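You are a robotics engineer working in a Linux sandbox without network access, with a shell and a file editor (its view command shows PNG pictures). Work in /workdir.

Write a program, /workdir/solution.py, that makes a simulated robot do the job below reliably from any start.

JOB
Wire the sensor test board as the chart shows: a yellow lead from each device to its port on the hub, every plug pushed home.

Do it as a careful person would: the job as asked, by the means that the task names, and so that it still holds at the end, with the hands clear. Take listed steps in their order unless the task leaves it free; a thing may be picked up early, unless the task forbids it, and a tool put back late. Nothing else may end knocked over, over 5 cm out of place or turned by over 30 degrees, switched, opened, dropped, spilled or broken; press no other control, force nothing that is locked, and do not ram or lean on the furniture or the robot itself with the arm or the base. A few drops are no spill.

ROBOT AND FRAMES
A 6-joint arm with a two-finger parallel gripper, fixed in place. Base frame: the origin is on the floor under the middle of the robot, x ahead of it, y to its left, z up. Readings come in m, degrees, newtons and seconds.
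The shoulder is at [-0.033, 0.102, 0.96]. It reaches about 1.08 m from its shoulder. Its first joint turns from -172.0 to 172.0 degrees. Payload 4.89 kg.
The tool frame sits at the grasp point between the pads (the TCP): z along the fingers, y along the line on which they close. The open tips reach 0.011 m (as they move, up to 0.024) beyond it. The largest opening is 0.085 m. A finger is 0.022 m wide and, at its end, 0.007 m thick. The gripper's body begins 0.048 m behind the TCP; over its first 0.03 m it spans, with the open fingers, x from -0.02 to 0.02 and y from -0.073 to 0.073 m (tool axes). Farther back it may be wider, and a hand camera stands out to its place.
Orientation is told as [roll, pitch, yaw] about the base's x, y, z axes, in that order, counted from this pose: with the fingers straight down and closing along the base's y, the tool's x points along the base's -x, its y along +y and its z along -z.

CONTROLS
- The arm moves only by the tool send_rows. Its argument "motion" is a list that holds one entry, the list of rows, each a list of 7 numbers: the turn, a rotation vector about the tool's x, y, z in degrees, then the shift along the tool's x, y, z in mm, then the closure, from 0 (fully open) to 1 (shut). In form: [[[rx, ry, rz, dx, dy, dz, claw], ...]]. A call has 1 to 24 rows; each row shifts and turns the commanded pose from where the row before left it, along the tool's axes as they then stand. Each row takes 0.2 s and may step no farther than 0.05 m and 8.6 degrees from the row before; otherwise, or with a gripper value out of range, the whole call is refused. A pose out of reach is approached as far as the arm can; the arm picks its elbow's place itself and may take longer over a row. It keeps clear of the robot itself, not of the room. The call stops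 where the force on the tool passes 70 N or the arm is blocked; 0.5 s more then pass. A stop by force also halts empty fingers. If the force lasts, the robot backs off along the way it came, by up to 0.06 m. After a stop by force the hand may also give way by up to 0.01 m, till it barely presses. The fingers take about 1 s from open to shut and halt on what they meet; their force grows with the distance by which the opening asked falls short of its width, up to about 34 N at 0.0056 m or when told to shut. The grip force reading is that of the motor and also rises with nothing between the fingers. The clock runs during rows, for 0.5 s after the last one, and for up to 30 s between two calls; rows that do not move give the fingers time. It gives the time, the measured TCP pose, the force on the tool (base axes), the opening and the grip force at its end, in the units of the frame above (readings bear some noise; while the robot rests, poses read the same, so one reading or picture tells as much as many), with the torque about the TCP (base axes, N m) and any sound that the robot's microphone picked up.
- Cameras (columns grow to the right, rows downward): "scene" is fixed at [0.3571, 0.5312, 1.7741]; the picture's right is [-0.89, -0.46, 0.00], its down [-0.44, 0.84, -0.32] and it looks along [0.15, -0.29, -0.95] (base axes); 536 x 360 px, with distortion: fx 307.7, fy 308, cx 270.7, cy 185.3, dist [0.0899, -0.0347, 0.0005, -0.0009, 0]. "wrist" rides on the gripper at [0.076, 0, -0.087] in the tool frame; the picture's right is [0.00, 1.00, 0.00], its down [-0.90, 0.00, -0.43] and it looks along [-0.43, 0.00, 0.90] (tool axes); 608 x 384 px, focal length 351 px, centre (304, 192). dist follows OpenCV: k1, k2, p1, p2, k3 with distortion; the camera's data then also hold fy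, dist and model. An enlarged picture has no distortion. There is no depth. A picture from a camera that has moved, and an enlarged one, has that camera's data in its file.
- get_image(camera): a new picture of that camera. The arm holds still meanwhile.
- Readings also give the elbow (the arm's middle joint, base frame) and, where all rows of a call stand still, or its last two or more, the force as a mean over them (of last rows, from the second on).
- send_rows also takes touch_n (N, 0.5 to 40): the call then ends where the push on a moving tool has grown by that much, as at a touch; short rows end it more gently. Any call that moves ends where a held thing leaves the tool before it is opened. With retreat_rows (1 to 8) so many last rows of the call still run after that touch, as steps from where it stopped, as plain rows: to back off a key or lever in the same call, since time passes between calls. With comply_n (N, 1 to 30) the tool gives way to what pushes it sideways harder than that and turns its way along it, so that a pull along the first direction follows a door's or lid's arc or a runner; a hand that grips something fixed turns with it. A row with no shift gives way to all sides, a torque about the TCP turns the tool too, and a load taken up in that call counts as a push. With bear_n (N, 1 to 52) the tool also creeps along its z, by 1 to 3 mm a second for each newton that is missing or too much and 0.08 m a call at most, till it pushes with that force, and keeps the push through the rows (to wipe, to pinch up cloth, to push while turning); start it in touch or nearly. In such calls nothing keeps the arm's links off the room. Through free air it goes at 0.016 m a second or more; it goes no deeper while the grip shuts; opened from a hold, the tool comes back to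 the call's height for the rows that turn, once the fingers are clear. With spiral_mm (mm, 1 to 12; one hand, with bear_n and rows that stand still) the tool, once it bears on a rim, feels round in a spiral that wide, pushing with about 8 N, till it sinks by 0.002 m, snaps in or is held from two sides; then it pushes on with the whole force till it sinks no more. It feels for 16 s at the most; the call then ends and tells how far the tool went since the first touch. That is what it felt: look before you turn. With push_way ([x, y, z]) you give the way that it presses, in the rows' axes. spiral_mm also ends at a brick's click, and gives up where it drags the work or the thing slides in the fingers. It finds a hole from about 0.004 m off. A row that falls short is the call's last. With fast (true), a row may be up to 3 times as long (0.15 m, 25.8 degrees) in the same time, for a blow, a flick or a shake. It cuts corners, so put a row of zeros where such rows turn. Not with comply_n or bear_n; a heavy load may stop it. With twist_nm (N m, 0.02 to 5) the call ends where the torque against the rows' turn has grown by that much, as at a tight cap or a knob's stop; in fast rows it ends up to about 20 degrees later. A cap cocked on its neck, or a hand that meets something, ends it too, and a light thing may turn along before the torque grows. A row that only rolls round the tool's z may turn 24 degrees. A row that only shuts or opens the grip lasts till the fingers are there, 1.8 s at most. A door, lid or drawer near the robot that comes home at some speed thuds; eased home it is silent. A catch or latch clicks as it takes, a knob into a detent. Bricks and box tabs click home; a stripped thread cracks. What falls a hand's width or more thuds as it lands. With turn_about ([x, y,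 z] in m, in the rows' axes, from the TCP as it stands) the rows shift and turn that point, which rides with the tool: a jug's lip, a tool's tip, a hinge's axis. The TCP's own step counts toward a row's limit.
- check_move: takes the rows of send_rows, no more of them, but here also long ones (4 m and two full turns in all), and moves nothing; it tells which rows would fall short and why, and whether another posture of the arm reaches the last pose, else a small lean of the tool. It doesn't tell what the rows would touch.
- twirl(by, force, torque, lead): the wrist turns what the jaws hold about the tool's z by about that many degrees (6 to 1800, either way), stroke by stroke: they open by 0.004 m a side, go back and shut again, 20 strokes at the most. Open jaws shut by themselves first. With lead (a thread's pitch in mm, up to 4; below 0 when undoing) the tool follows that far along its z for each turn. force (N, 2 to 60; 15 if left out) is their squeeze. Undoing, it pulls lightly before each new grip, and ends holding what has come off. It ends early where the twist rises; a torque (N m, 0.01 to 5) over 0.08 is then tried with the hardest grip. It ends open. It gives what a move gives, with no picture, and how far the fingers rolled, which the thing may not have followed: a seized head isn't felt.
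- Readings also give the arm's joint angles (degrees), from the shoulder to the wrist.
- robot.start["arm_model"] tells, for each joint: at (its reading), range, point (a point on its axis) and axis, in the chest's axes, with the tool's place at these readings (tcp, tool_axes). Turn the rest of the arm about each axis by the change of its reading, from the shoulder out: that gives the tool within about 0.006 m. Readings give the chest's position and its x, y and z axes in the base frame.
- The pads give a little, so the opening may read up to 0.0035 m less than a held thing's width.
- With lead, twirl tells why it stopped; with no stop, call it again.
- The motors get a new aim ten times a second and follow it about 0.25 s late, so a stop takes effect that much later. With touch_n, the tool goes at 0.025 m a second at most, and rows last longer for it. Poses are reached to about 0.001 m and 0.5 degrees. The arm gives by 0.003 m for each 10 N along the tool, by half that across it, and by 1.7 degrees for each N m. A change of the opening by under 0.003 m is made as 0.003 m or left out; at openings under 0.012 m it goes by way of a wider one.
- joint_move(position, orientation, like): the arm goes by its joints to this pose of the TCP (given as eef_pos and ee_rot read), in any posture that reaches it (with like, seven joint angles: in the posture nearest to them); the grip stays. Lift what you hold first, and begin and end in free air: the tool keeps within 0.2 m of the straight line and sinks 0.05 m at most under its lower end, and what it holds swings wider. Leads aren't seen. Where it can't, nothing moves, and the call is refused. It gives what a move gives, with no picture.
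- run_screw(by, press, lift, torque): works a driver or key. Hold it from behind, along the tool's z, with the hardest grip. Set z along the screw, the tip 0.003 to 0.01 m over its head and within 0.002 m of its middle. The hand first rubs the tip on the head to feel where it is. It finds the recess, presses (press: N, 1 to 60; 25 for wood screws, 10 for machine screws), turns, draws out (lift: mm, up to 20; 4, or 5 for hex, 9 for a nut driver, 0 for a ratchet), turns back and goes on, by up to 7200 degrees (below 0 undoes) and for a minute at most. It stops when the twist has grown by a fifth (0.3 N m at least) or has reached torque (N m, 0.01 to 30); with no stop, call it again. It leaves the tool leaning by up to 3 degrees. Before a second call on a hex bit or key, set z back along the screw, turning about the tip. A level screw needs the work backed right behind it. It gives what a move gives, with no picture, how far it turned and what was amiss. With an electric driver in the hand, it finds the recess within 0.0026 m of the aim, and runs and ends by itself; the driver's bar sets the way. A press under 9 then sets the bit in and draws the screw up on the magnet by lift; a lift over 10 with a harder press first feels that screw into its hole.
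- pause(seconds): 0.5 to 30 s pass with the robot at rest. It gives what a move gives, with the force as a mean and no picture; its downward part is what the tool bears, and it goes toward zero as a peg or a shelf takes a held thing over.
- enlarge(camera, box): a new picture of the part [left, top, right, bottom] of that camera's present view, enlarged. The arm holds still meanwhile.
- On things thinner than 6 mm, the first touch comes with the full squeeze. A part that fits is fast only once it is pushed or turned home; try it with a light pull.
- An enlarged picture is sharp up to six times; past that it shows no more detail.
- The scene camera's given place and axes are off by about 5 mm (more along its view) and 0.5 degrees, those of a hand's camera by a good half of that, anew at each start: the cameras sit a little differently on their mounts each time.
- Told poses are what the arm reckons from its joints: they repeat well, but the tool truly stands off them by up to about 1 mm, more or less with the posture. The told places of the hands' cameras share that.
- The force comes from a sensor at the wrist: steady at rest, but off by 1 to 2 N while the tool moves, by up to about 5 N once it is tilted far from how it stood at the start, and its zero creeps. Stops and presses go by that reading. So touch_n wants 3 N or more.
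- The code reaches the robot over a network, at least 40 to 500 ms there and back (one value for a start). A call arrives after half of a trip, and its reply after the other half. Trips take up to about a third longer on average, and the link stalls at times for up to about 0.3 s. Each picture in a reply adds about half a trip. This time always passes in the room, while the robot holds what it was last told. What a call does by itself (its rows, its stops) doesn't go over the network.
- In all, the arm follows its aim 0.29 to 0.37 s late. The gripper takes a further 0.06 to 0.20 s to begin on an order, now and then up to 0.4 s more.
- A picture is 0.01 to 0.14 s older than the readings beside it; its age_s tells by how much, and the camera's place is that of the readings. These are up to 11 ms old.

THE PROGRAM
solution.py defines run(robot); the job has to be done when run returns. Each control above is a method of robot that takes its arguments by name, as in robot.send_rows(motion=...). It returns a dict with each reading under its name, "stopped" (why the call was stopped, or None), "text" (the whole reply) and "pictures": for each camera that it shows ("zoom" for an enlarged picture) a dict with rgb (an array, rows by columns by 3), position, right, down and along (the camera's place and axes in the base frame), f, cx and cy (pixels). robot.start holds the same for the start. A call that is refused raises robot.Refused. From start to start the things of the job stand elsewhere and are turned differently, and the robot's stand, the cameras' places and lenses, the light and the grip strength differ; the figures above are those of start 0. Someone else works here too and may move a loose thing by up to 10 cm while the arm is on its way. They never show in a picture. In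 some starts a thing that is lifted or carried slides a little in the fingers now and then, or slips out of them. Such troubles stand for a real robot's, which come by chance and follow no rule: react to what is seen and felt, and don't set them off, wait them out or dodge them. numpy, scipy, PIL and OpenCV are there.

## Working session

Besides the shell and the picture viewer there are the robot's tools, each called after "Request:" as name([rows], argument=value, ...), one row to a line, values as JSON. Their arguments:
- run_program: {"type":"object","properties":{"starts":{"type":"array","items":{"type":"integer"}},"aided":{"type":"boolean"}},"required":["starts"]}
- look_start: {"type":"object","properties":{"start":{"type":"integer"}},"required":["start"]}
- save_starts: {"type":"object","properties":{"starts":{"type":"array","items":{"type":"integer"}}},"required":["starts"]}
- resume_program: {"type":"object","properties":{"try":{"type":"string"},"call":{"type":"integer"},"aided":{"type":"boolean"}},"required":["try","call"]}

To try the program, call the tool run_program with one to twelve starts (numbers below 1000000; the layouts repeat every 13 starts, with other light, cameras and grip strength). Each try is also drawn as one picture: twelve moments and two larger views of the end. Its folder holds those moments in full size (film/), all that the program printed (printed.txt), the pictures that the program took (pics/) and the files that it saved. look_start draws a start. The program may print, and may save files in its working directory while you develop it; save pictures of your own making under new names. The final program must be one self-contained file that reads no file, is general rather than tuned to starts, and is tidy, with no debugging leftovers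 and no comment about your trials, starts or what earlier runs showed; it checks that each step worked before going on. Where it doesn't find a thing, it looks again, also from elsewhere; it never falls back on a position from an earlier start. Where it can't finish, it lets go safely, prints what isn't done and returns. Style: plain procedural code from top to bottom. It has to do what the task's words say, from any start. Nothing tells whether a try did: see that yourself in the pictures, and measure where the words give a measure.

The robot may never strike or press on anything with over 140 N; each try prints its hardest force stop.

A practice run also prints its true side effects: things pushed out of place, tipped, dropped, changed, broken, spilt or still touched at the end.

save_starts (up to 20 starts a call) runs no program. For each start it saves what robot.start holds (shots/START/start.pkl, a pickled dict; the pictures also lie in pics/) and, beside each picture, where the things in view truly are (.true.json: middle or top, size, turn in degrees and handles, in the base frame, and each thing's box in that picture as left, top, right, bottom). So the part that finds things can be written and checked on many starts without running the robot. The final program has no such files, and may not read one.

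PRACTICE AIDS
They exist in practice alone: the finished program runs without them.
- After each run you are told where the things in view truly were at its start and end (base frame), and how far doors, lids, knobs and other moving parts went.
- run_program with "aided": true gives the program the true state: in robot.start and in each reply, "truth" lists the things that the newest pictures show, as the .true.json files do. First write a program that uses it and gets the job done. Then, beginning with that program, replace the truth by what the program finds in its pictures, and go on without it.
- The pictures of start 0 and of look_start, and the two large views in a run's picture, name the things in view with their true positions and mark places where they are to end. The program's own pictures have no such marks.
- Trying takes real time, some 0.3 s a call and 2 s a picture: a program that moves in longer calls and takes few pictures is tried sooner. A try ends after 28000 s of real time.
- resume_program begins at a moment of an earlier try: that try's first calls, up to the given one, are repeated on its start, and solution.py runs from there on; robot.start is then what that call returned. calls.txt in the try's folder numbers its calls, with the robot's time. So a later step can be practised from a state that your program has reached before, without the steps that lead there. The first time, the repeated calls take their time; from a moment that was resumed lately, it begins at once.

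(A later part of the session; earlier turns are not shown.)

View /workdir/v/end_9101.png

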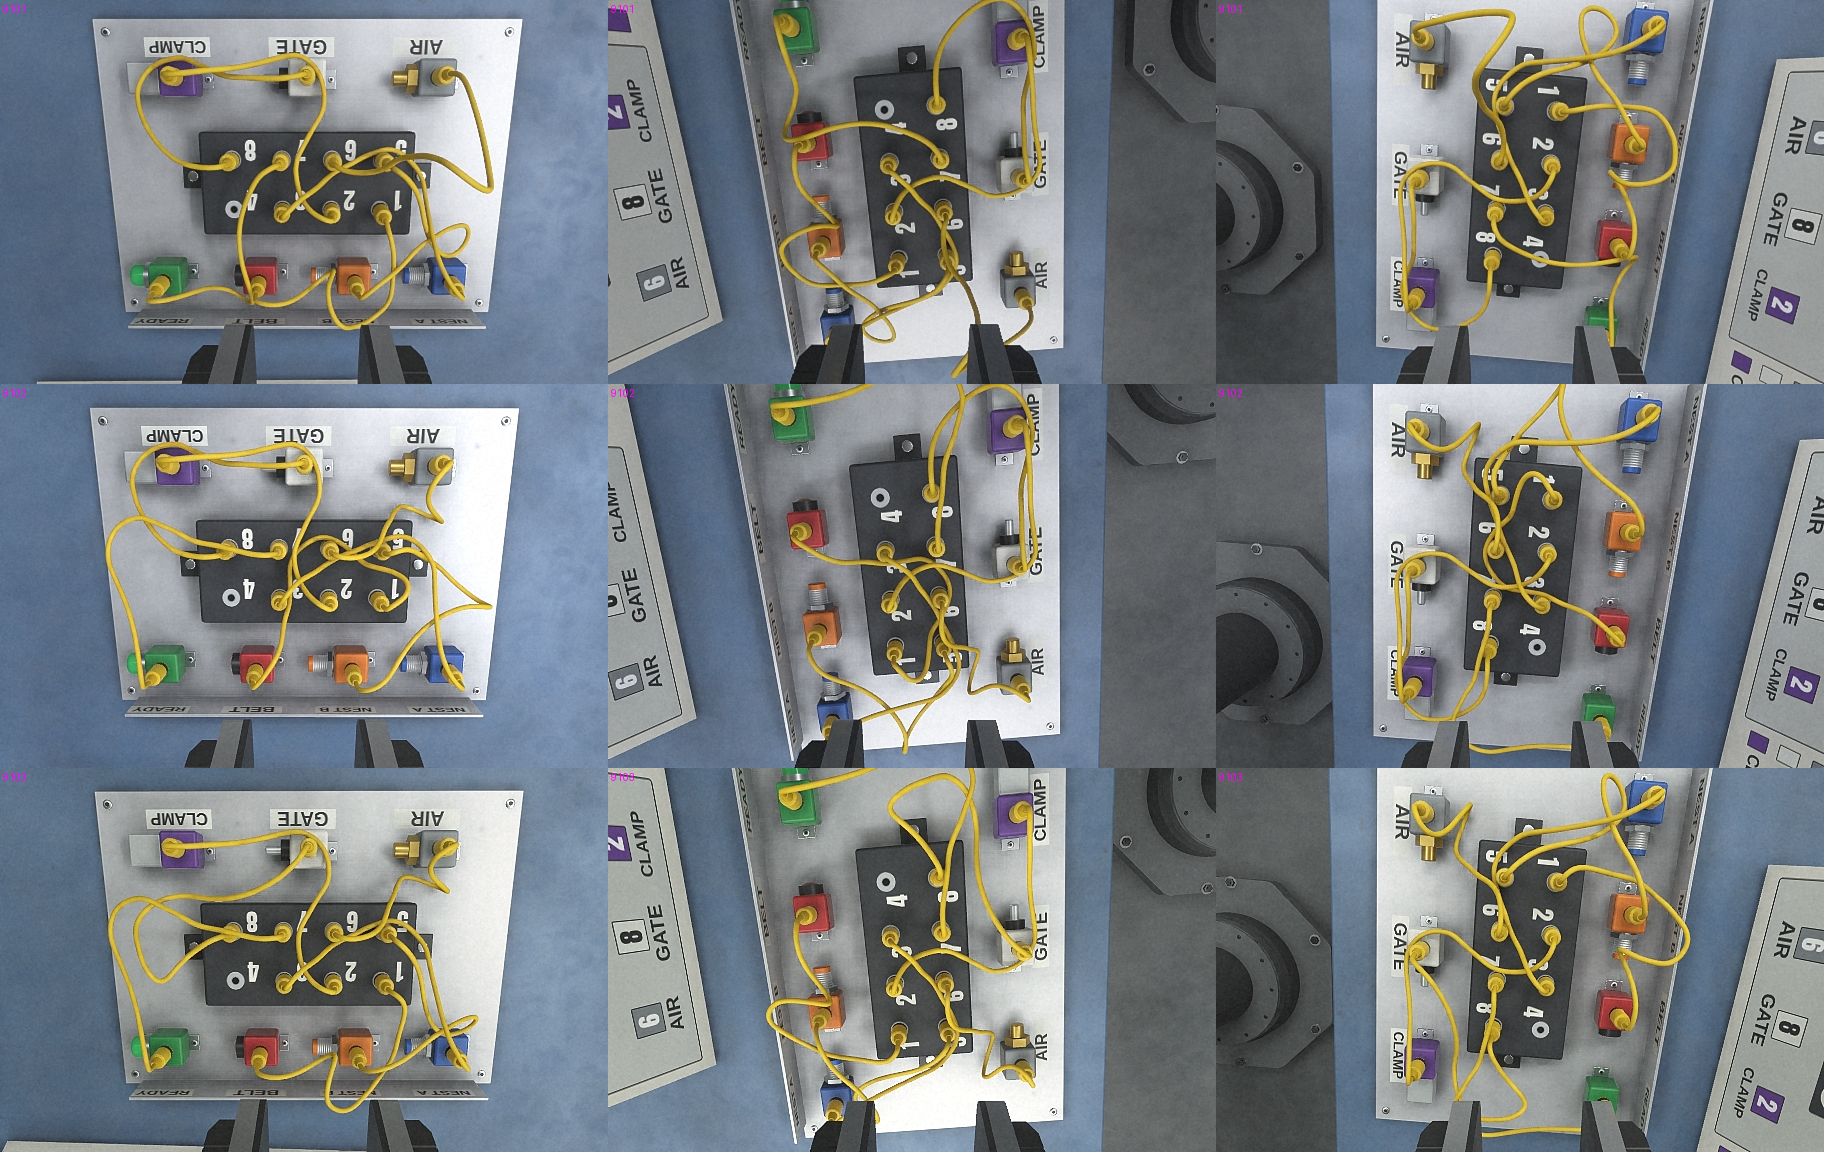

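View /workdir/v/end_9104.png

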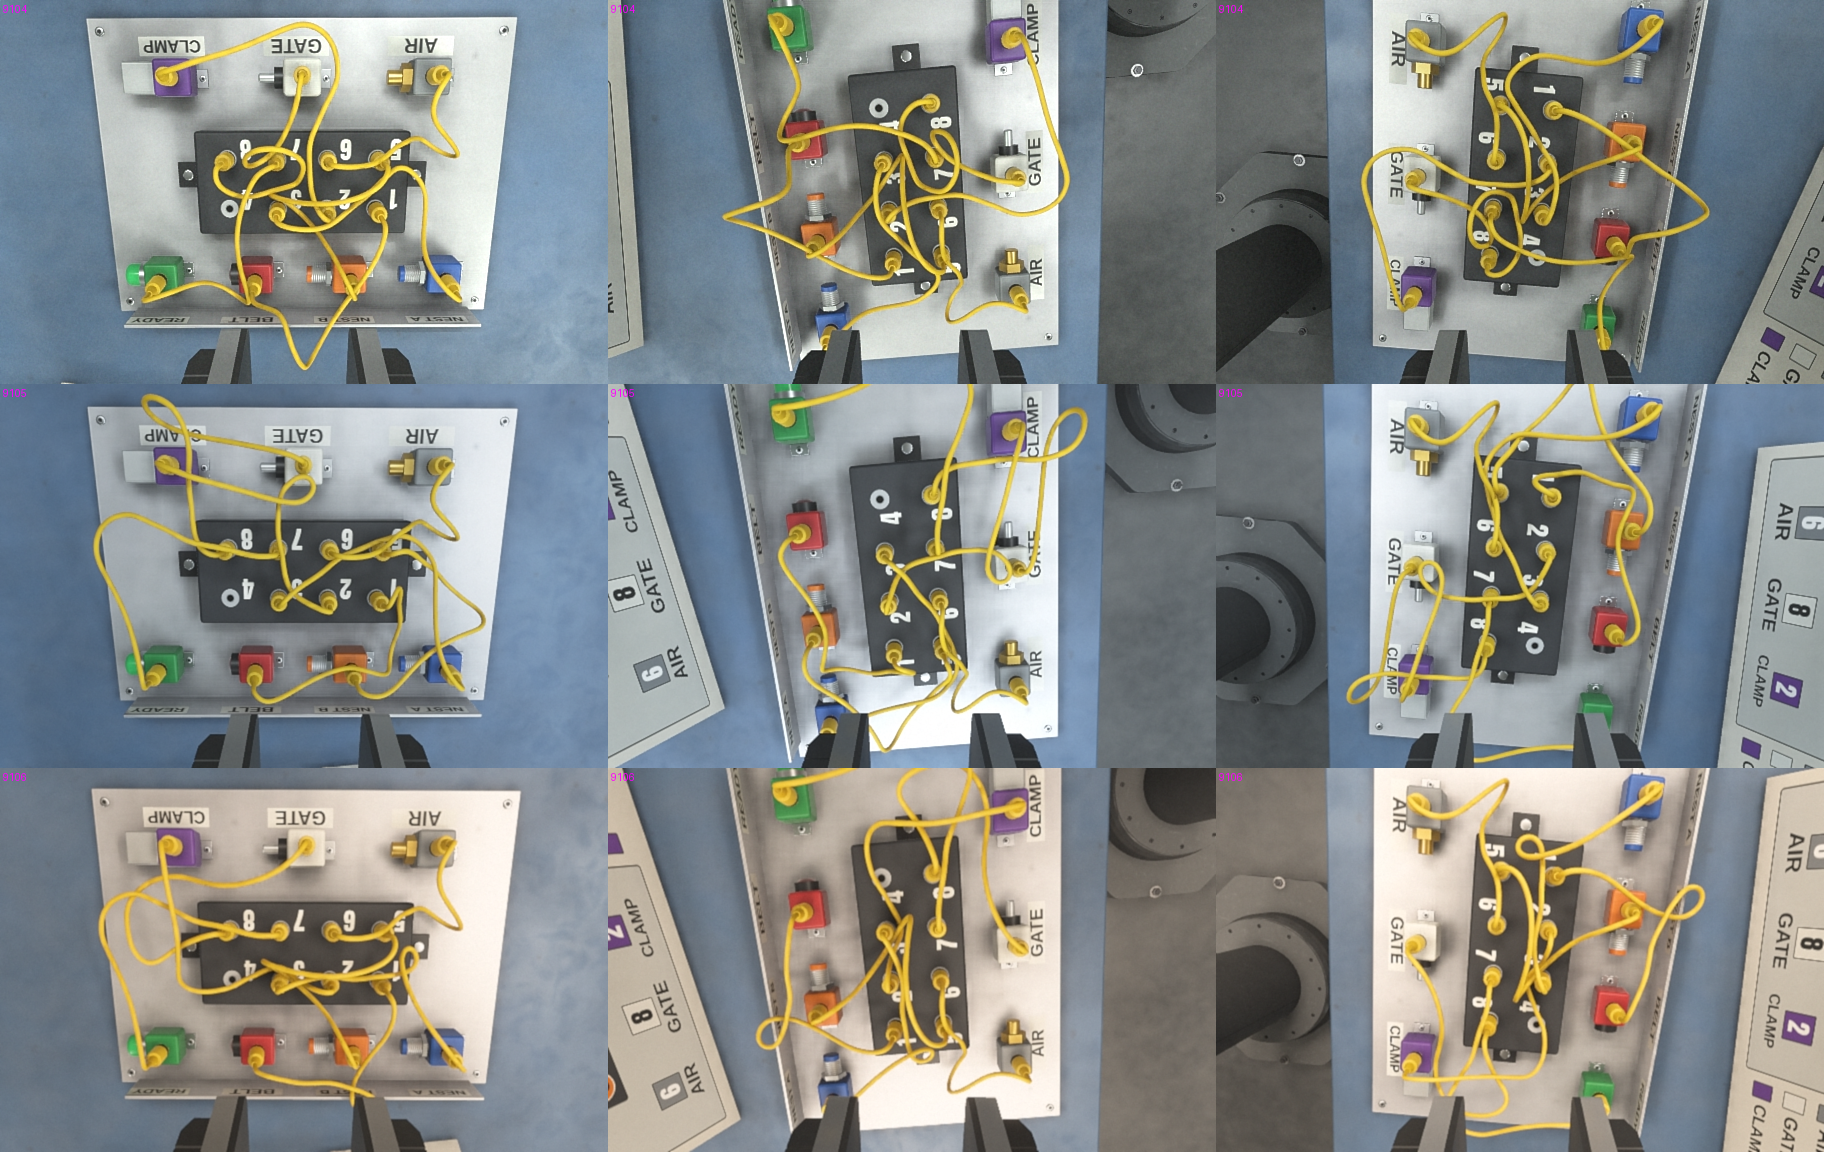

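View /workdir/v/end_9107.png

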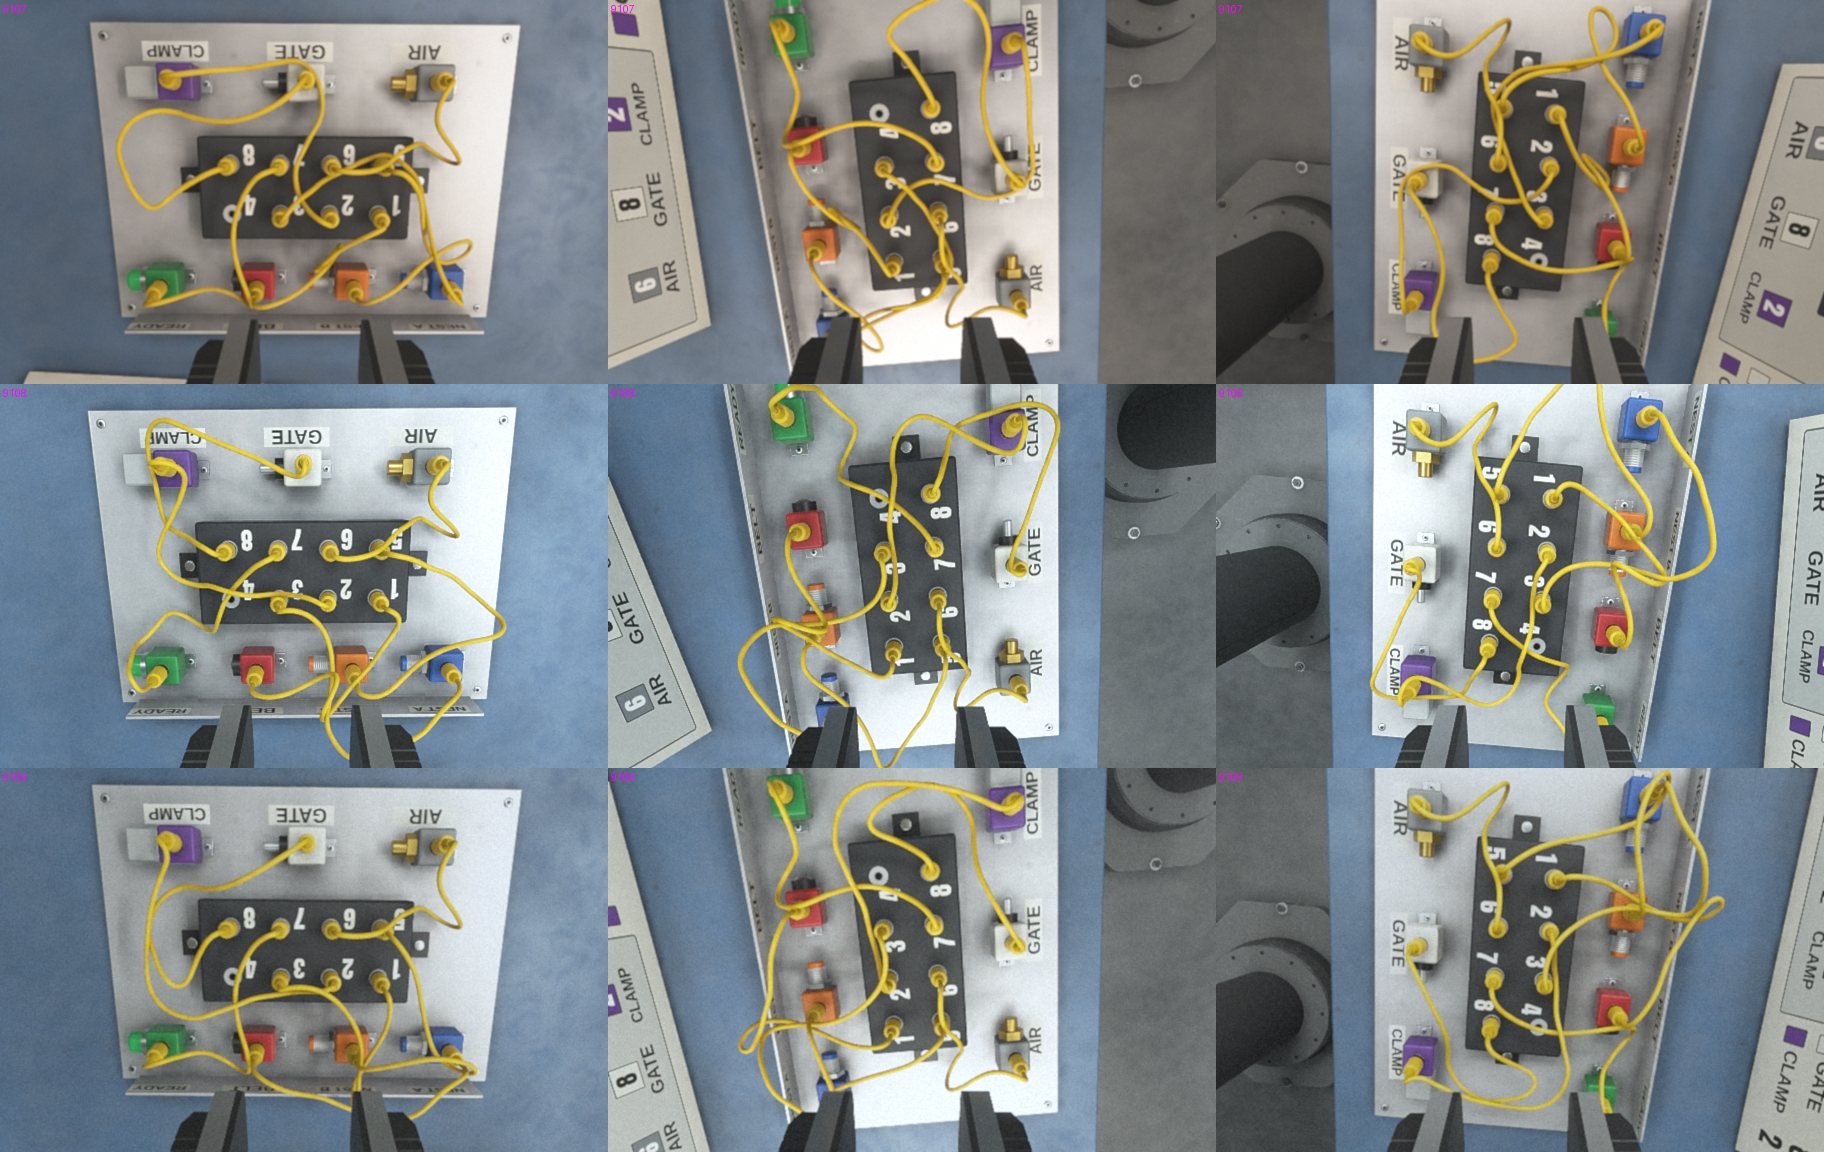

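View /workdir/v/end_9110.png

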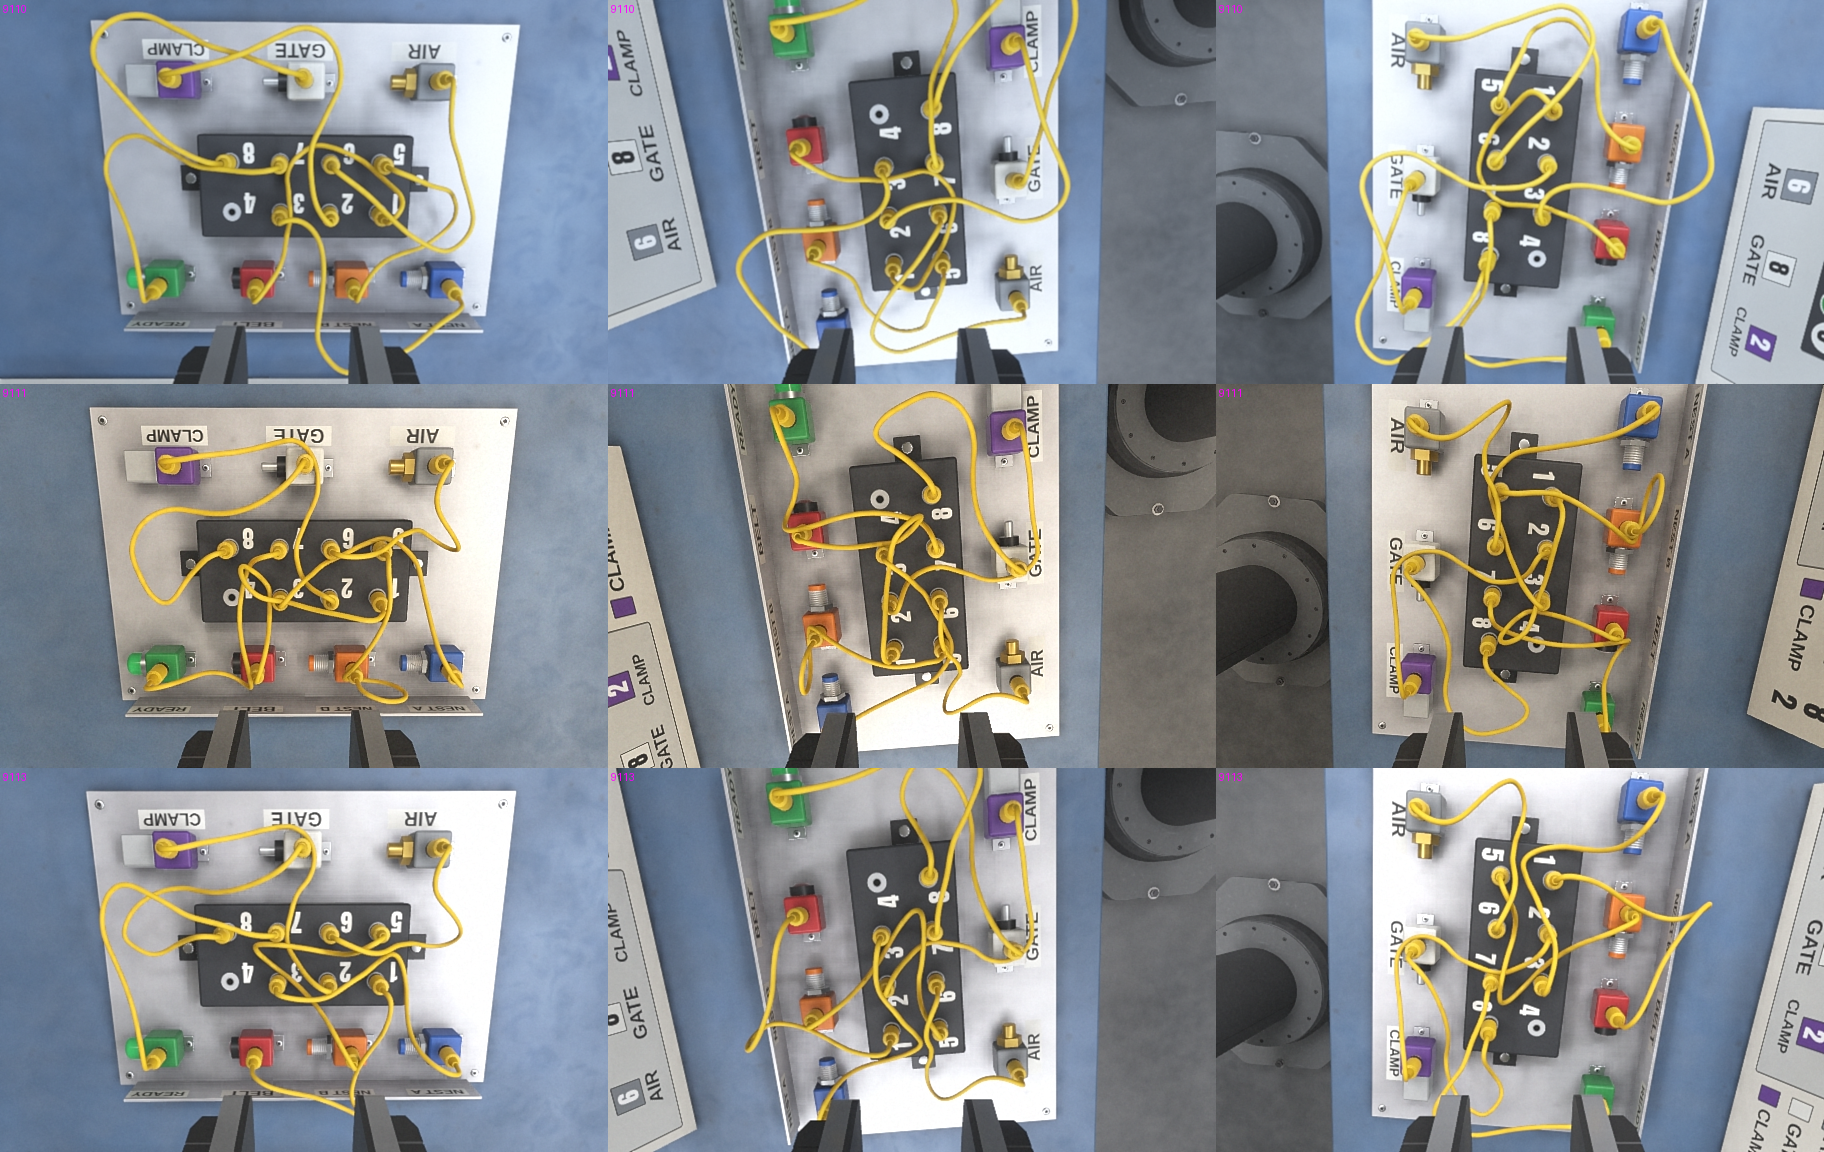

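```bash
cd /workdir; cat audit.py; ls runs/056_start9107; head -5 runs/056_start9107/calls.txt; cat struggle.py | head -40
```

```text
import numpy as np
from scipy.spatial.transform import Rotation
def run(robot):
    seen, order = [], []
    def take(reply):
        lead = None
        for t in reply.get("truth") or []:
            kind = str(t.get("name")).split()[-1]
            if kind == "plug" and tuple(t["centre"]) not in seen:
                seen.append(tuple(t["centre"]))
                order.append((lead, [float(v) for v in t["centre"]]))
            if kind == "lead":
                lead = [float(v) for v in t["centre"]]
    take(robot.get_image(camera="wrist")); r = robot.pause(seconds=0.5)
    axes = Rotation.from_euler("xyz", r["ee_rot"], degrees=True).as_matrix() * [-1, 1, -1]
    for k in range(12):
        d = np.array([0, -30.0, 0]) @ axes
        robot.send_rows(motion=[[[0, 0, 0, *map(float, d), 0.69]]])
        take(robot.get_image(camera="wrist"))
        if len(order) >= 14: break
    groups = {}
    for lead, c in order:
        groups.setdefault(str(lead), []).append(c)
    print(len(order), "plugs")
    for k, v in groups.items():
        print(k, v)
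calls.txt
film
film.png
pics
printed.txt
solution.py
1 3.3 s send_rows
2 3.5 s enlarge
3 4.8 s enlarge
4 8.3 s send_rows
5 8.4 s enlarge
import glob,re,sys
tot=0
for f in sorted(glob.glob('runs/0[34]*/log.txt')):
    run=int(f.split('/')[1][:3])
    if run<int(sys.argv[1]) or run>47 and run<52: continue
    L=open(f).read().splitlines()
    if not any('SEATED' in l for l in L): continue
    tot+=1
    seq=[];cur=None
    for l in L:
        m=re.match(r'\[(\d+)\] insert (.+?) [\d.]+ \[',l)
        if m:
            if cur and cur['name']==m[2] and not cur['done']: cur['n']+=1
            else:
                cur=dict(name=m[2],t=int(m[1]),n=1,done=None); seq.append(cur)
        m=re.match(r'\[(\d+)\] stroke (\d+) ([-\d.]+) snap',l)
        if m and cur: cur['done']=float(m[3])
        if 'TROUBLE' in l and cur and not cur['done']: cur['done']='T'
    bad=[(c['name'],c['t'],c['n'],c['done']) for c in seq if c['n']>=3]
    if bad: print(f.split('/')[1],bad)
print(tot)
```

```bash
cd /workdir; cat src/zz_debug.py; cat build.py; grep -c . runs/056_start9107/calls.txt; awk '{print $4}' runs/056_start9107/calls.txt | sort | uniq -c; ls runs/056_start9107/pics | wc -l; ls runs/056_start9107/pics | head; cat mont.py
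```

```text
def log(*a):
    with open("log.txt", "a") as f:
        print(f"[{S.reply['time_s'] if hasattr(S, 'reply') else 0:.0f}]", *a, file=f)


def dump(name='S.pkl'):
    import pickle
    pickle.dump({k: v for k, v in vars(S).items() if k != 'robot'}, open(name, 'wb'))


def snap(tag):
    from PIL import Image
    if not hasattr(S, 'scene'):
        S.scene = {k: v for k, v in S.robot.get_image(camera='scene')['pictures']['scene'].items() if k != 'rgb'}
    p = S.scene
    d = S.origin - p['position']; z = d @ p['along']
    u = p['cx'] + p['f'] * (d @ p['right']) / z; v = p['cy'] + p['f'] * (d @ p['down']) / z; w = p['f'] * 0.4 / z
    r = S.robot.enlarge(camera='scene', box=[max(0, int(u - w)), max(0, int(v - w * .67)), min(536, int(u + w)), min(360, int(v + w * .67))])
    Image.fromarray(r['pictures']['zoom']['rgb']).save(f"s{S.reply['time_s']:04.0f}_{tag}.png")


def keep(tag, data):
    import pickle
    pickle.dump(data, open(f"k{S.reply['time_s']:04.0f}_{tag}.pkl", 'wb'))


def resume(robot, path, **more):
    import pickle
    vars(S).update(pickle.load(open('/workdir/runs/' + path, 'rb')))
    S.robot = robot
    vars(S).update(more)
    note(robot.start)
    S.aim = (S.at, S.axes)


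def log_truth():
    truth = S.robot.get_image(camera="scene").get("truth") or []
    log("TRUTH", sorted((round(t["centre"][2], 4), t.get("tilt")) for t in truth if "plug" in str(t.get("name"))))
import sys,glob,re
main=sys.argv[1]
parts=sorted(glob.glob('/workdir/src/[a-y]_*.py'))
s=''.join(open(p).read() for p in parts)+open('/workdir/src/'+main).read()
if 'final' in sys.argv:
    s=''.join(l for l in s.splitlines(True) if not re.match(r'\s*(log|log_truth|keep|dump|snap)\(',l)).rstrip()+'\n'
else:
    s+=open('/workdir/src/zz_debug.py').read()
open('/workdir/solution.py','w').write(s)
699
    199 enlarge
      8 pause
    492 send_rows
402
000_scene.json
000_scene.png
000_wrist.json
000_wrist.png
002_zoom.json
002_zoom.png
003_zoom.json
003_zoom.png
006_zoom.json
006_zoom.png
import sys
from PIL import Image, ImageDraw
def mont(files,out,cols=2,scale=1.0):
    ims=[Image.open(f).convert('RGB') for f in files]
    w=int(max(i.width for i in ims)*scale);h=int(max(i.height for i in ims)*scale)
    W=Image.new('RGB',(w*cols,h*((len(ims)+cols-1)//cols)))
    for k,i in enumerate(ims):
        i=i.resize((int(i.width*scale),int(i.height*scale)),Image.LANCZOS)
        ImageDraw.Draw(i).text((2,2),files[k].split('/')[-1],fill=(255,0,255))
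        W.paste(i,(w*(k%cols),h*(k//cols)))
    W.save(out)
if __name__=='__main__': mont(sys.argv[4:],sys.argv[1],int(sys.argv[2]),float(sys.argv[3]))
```

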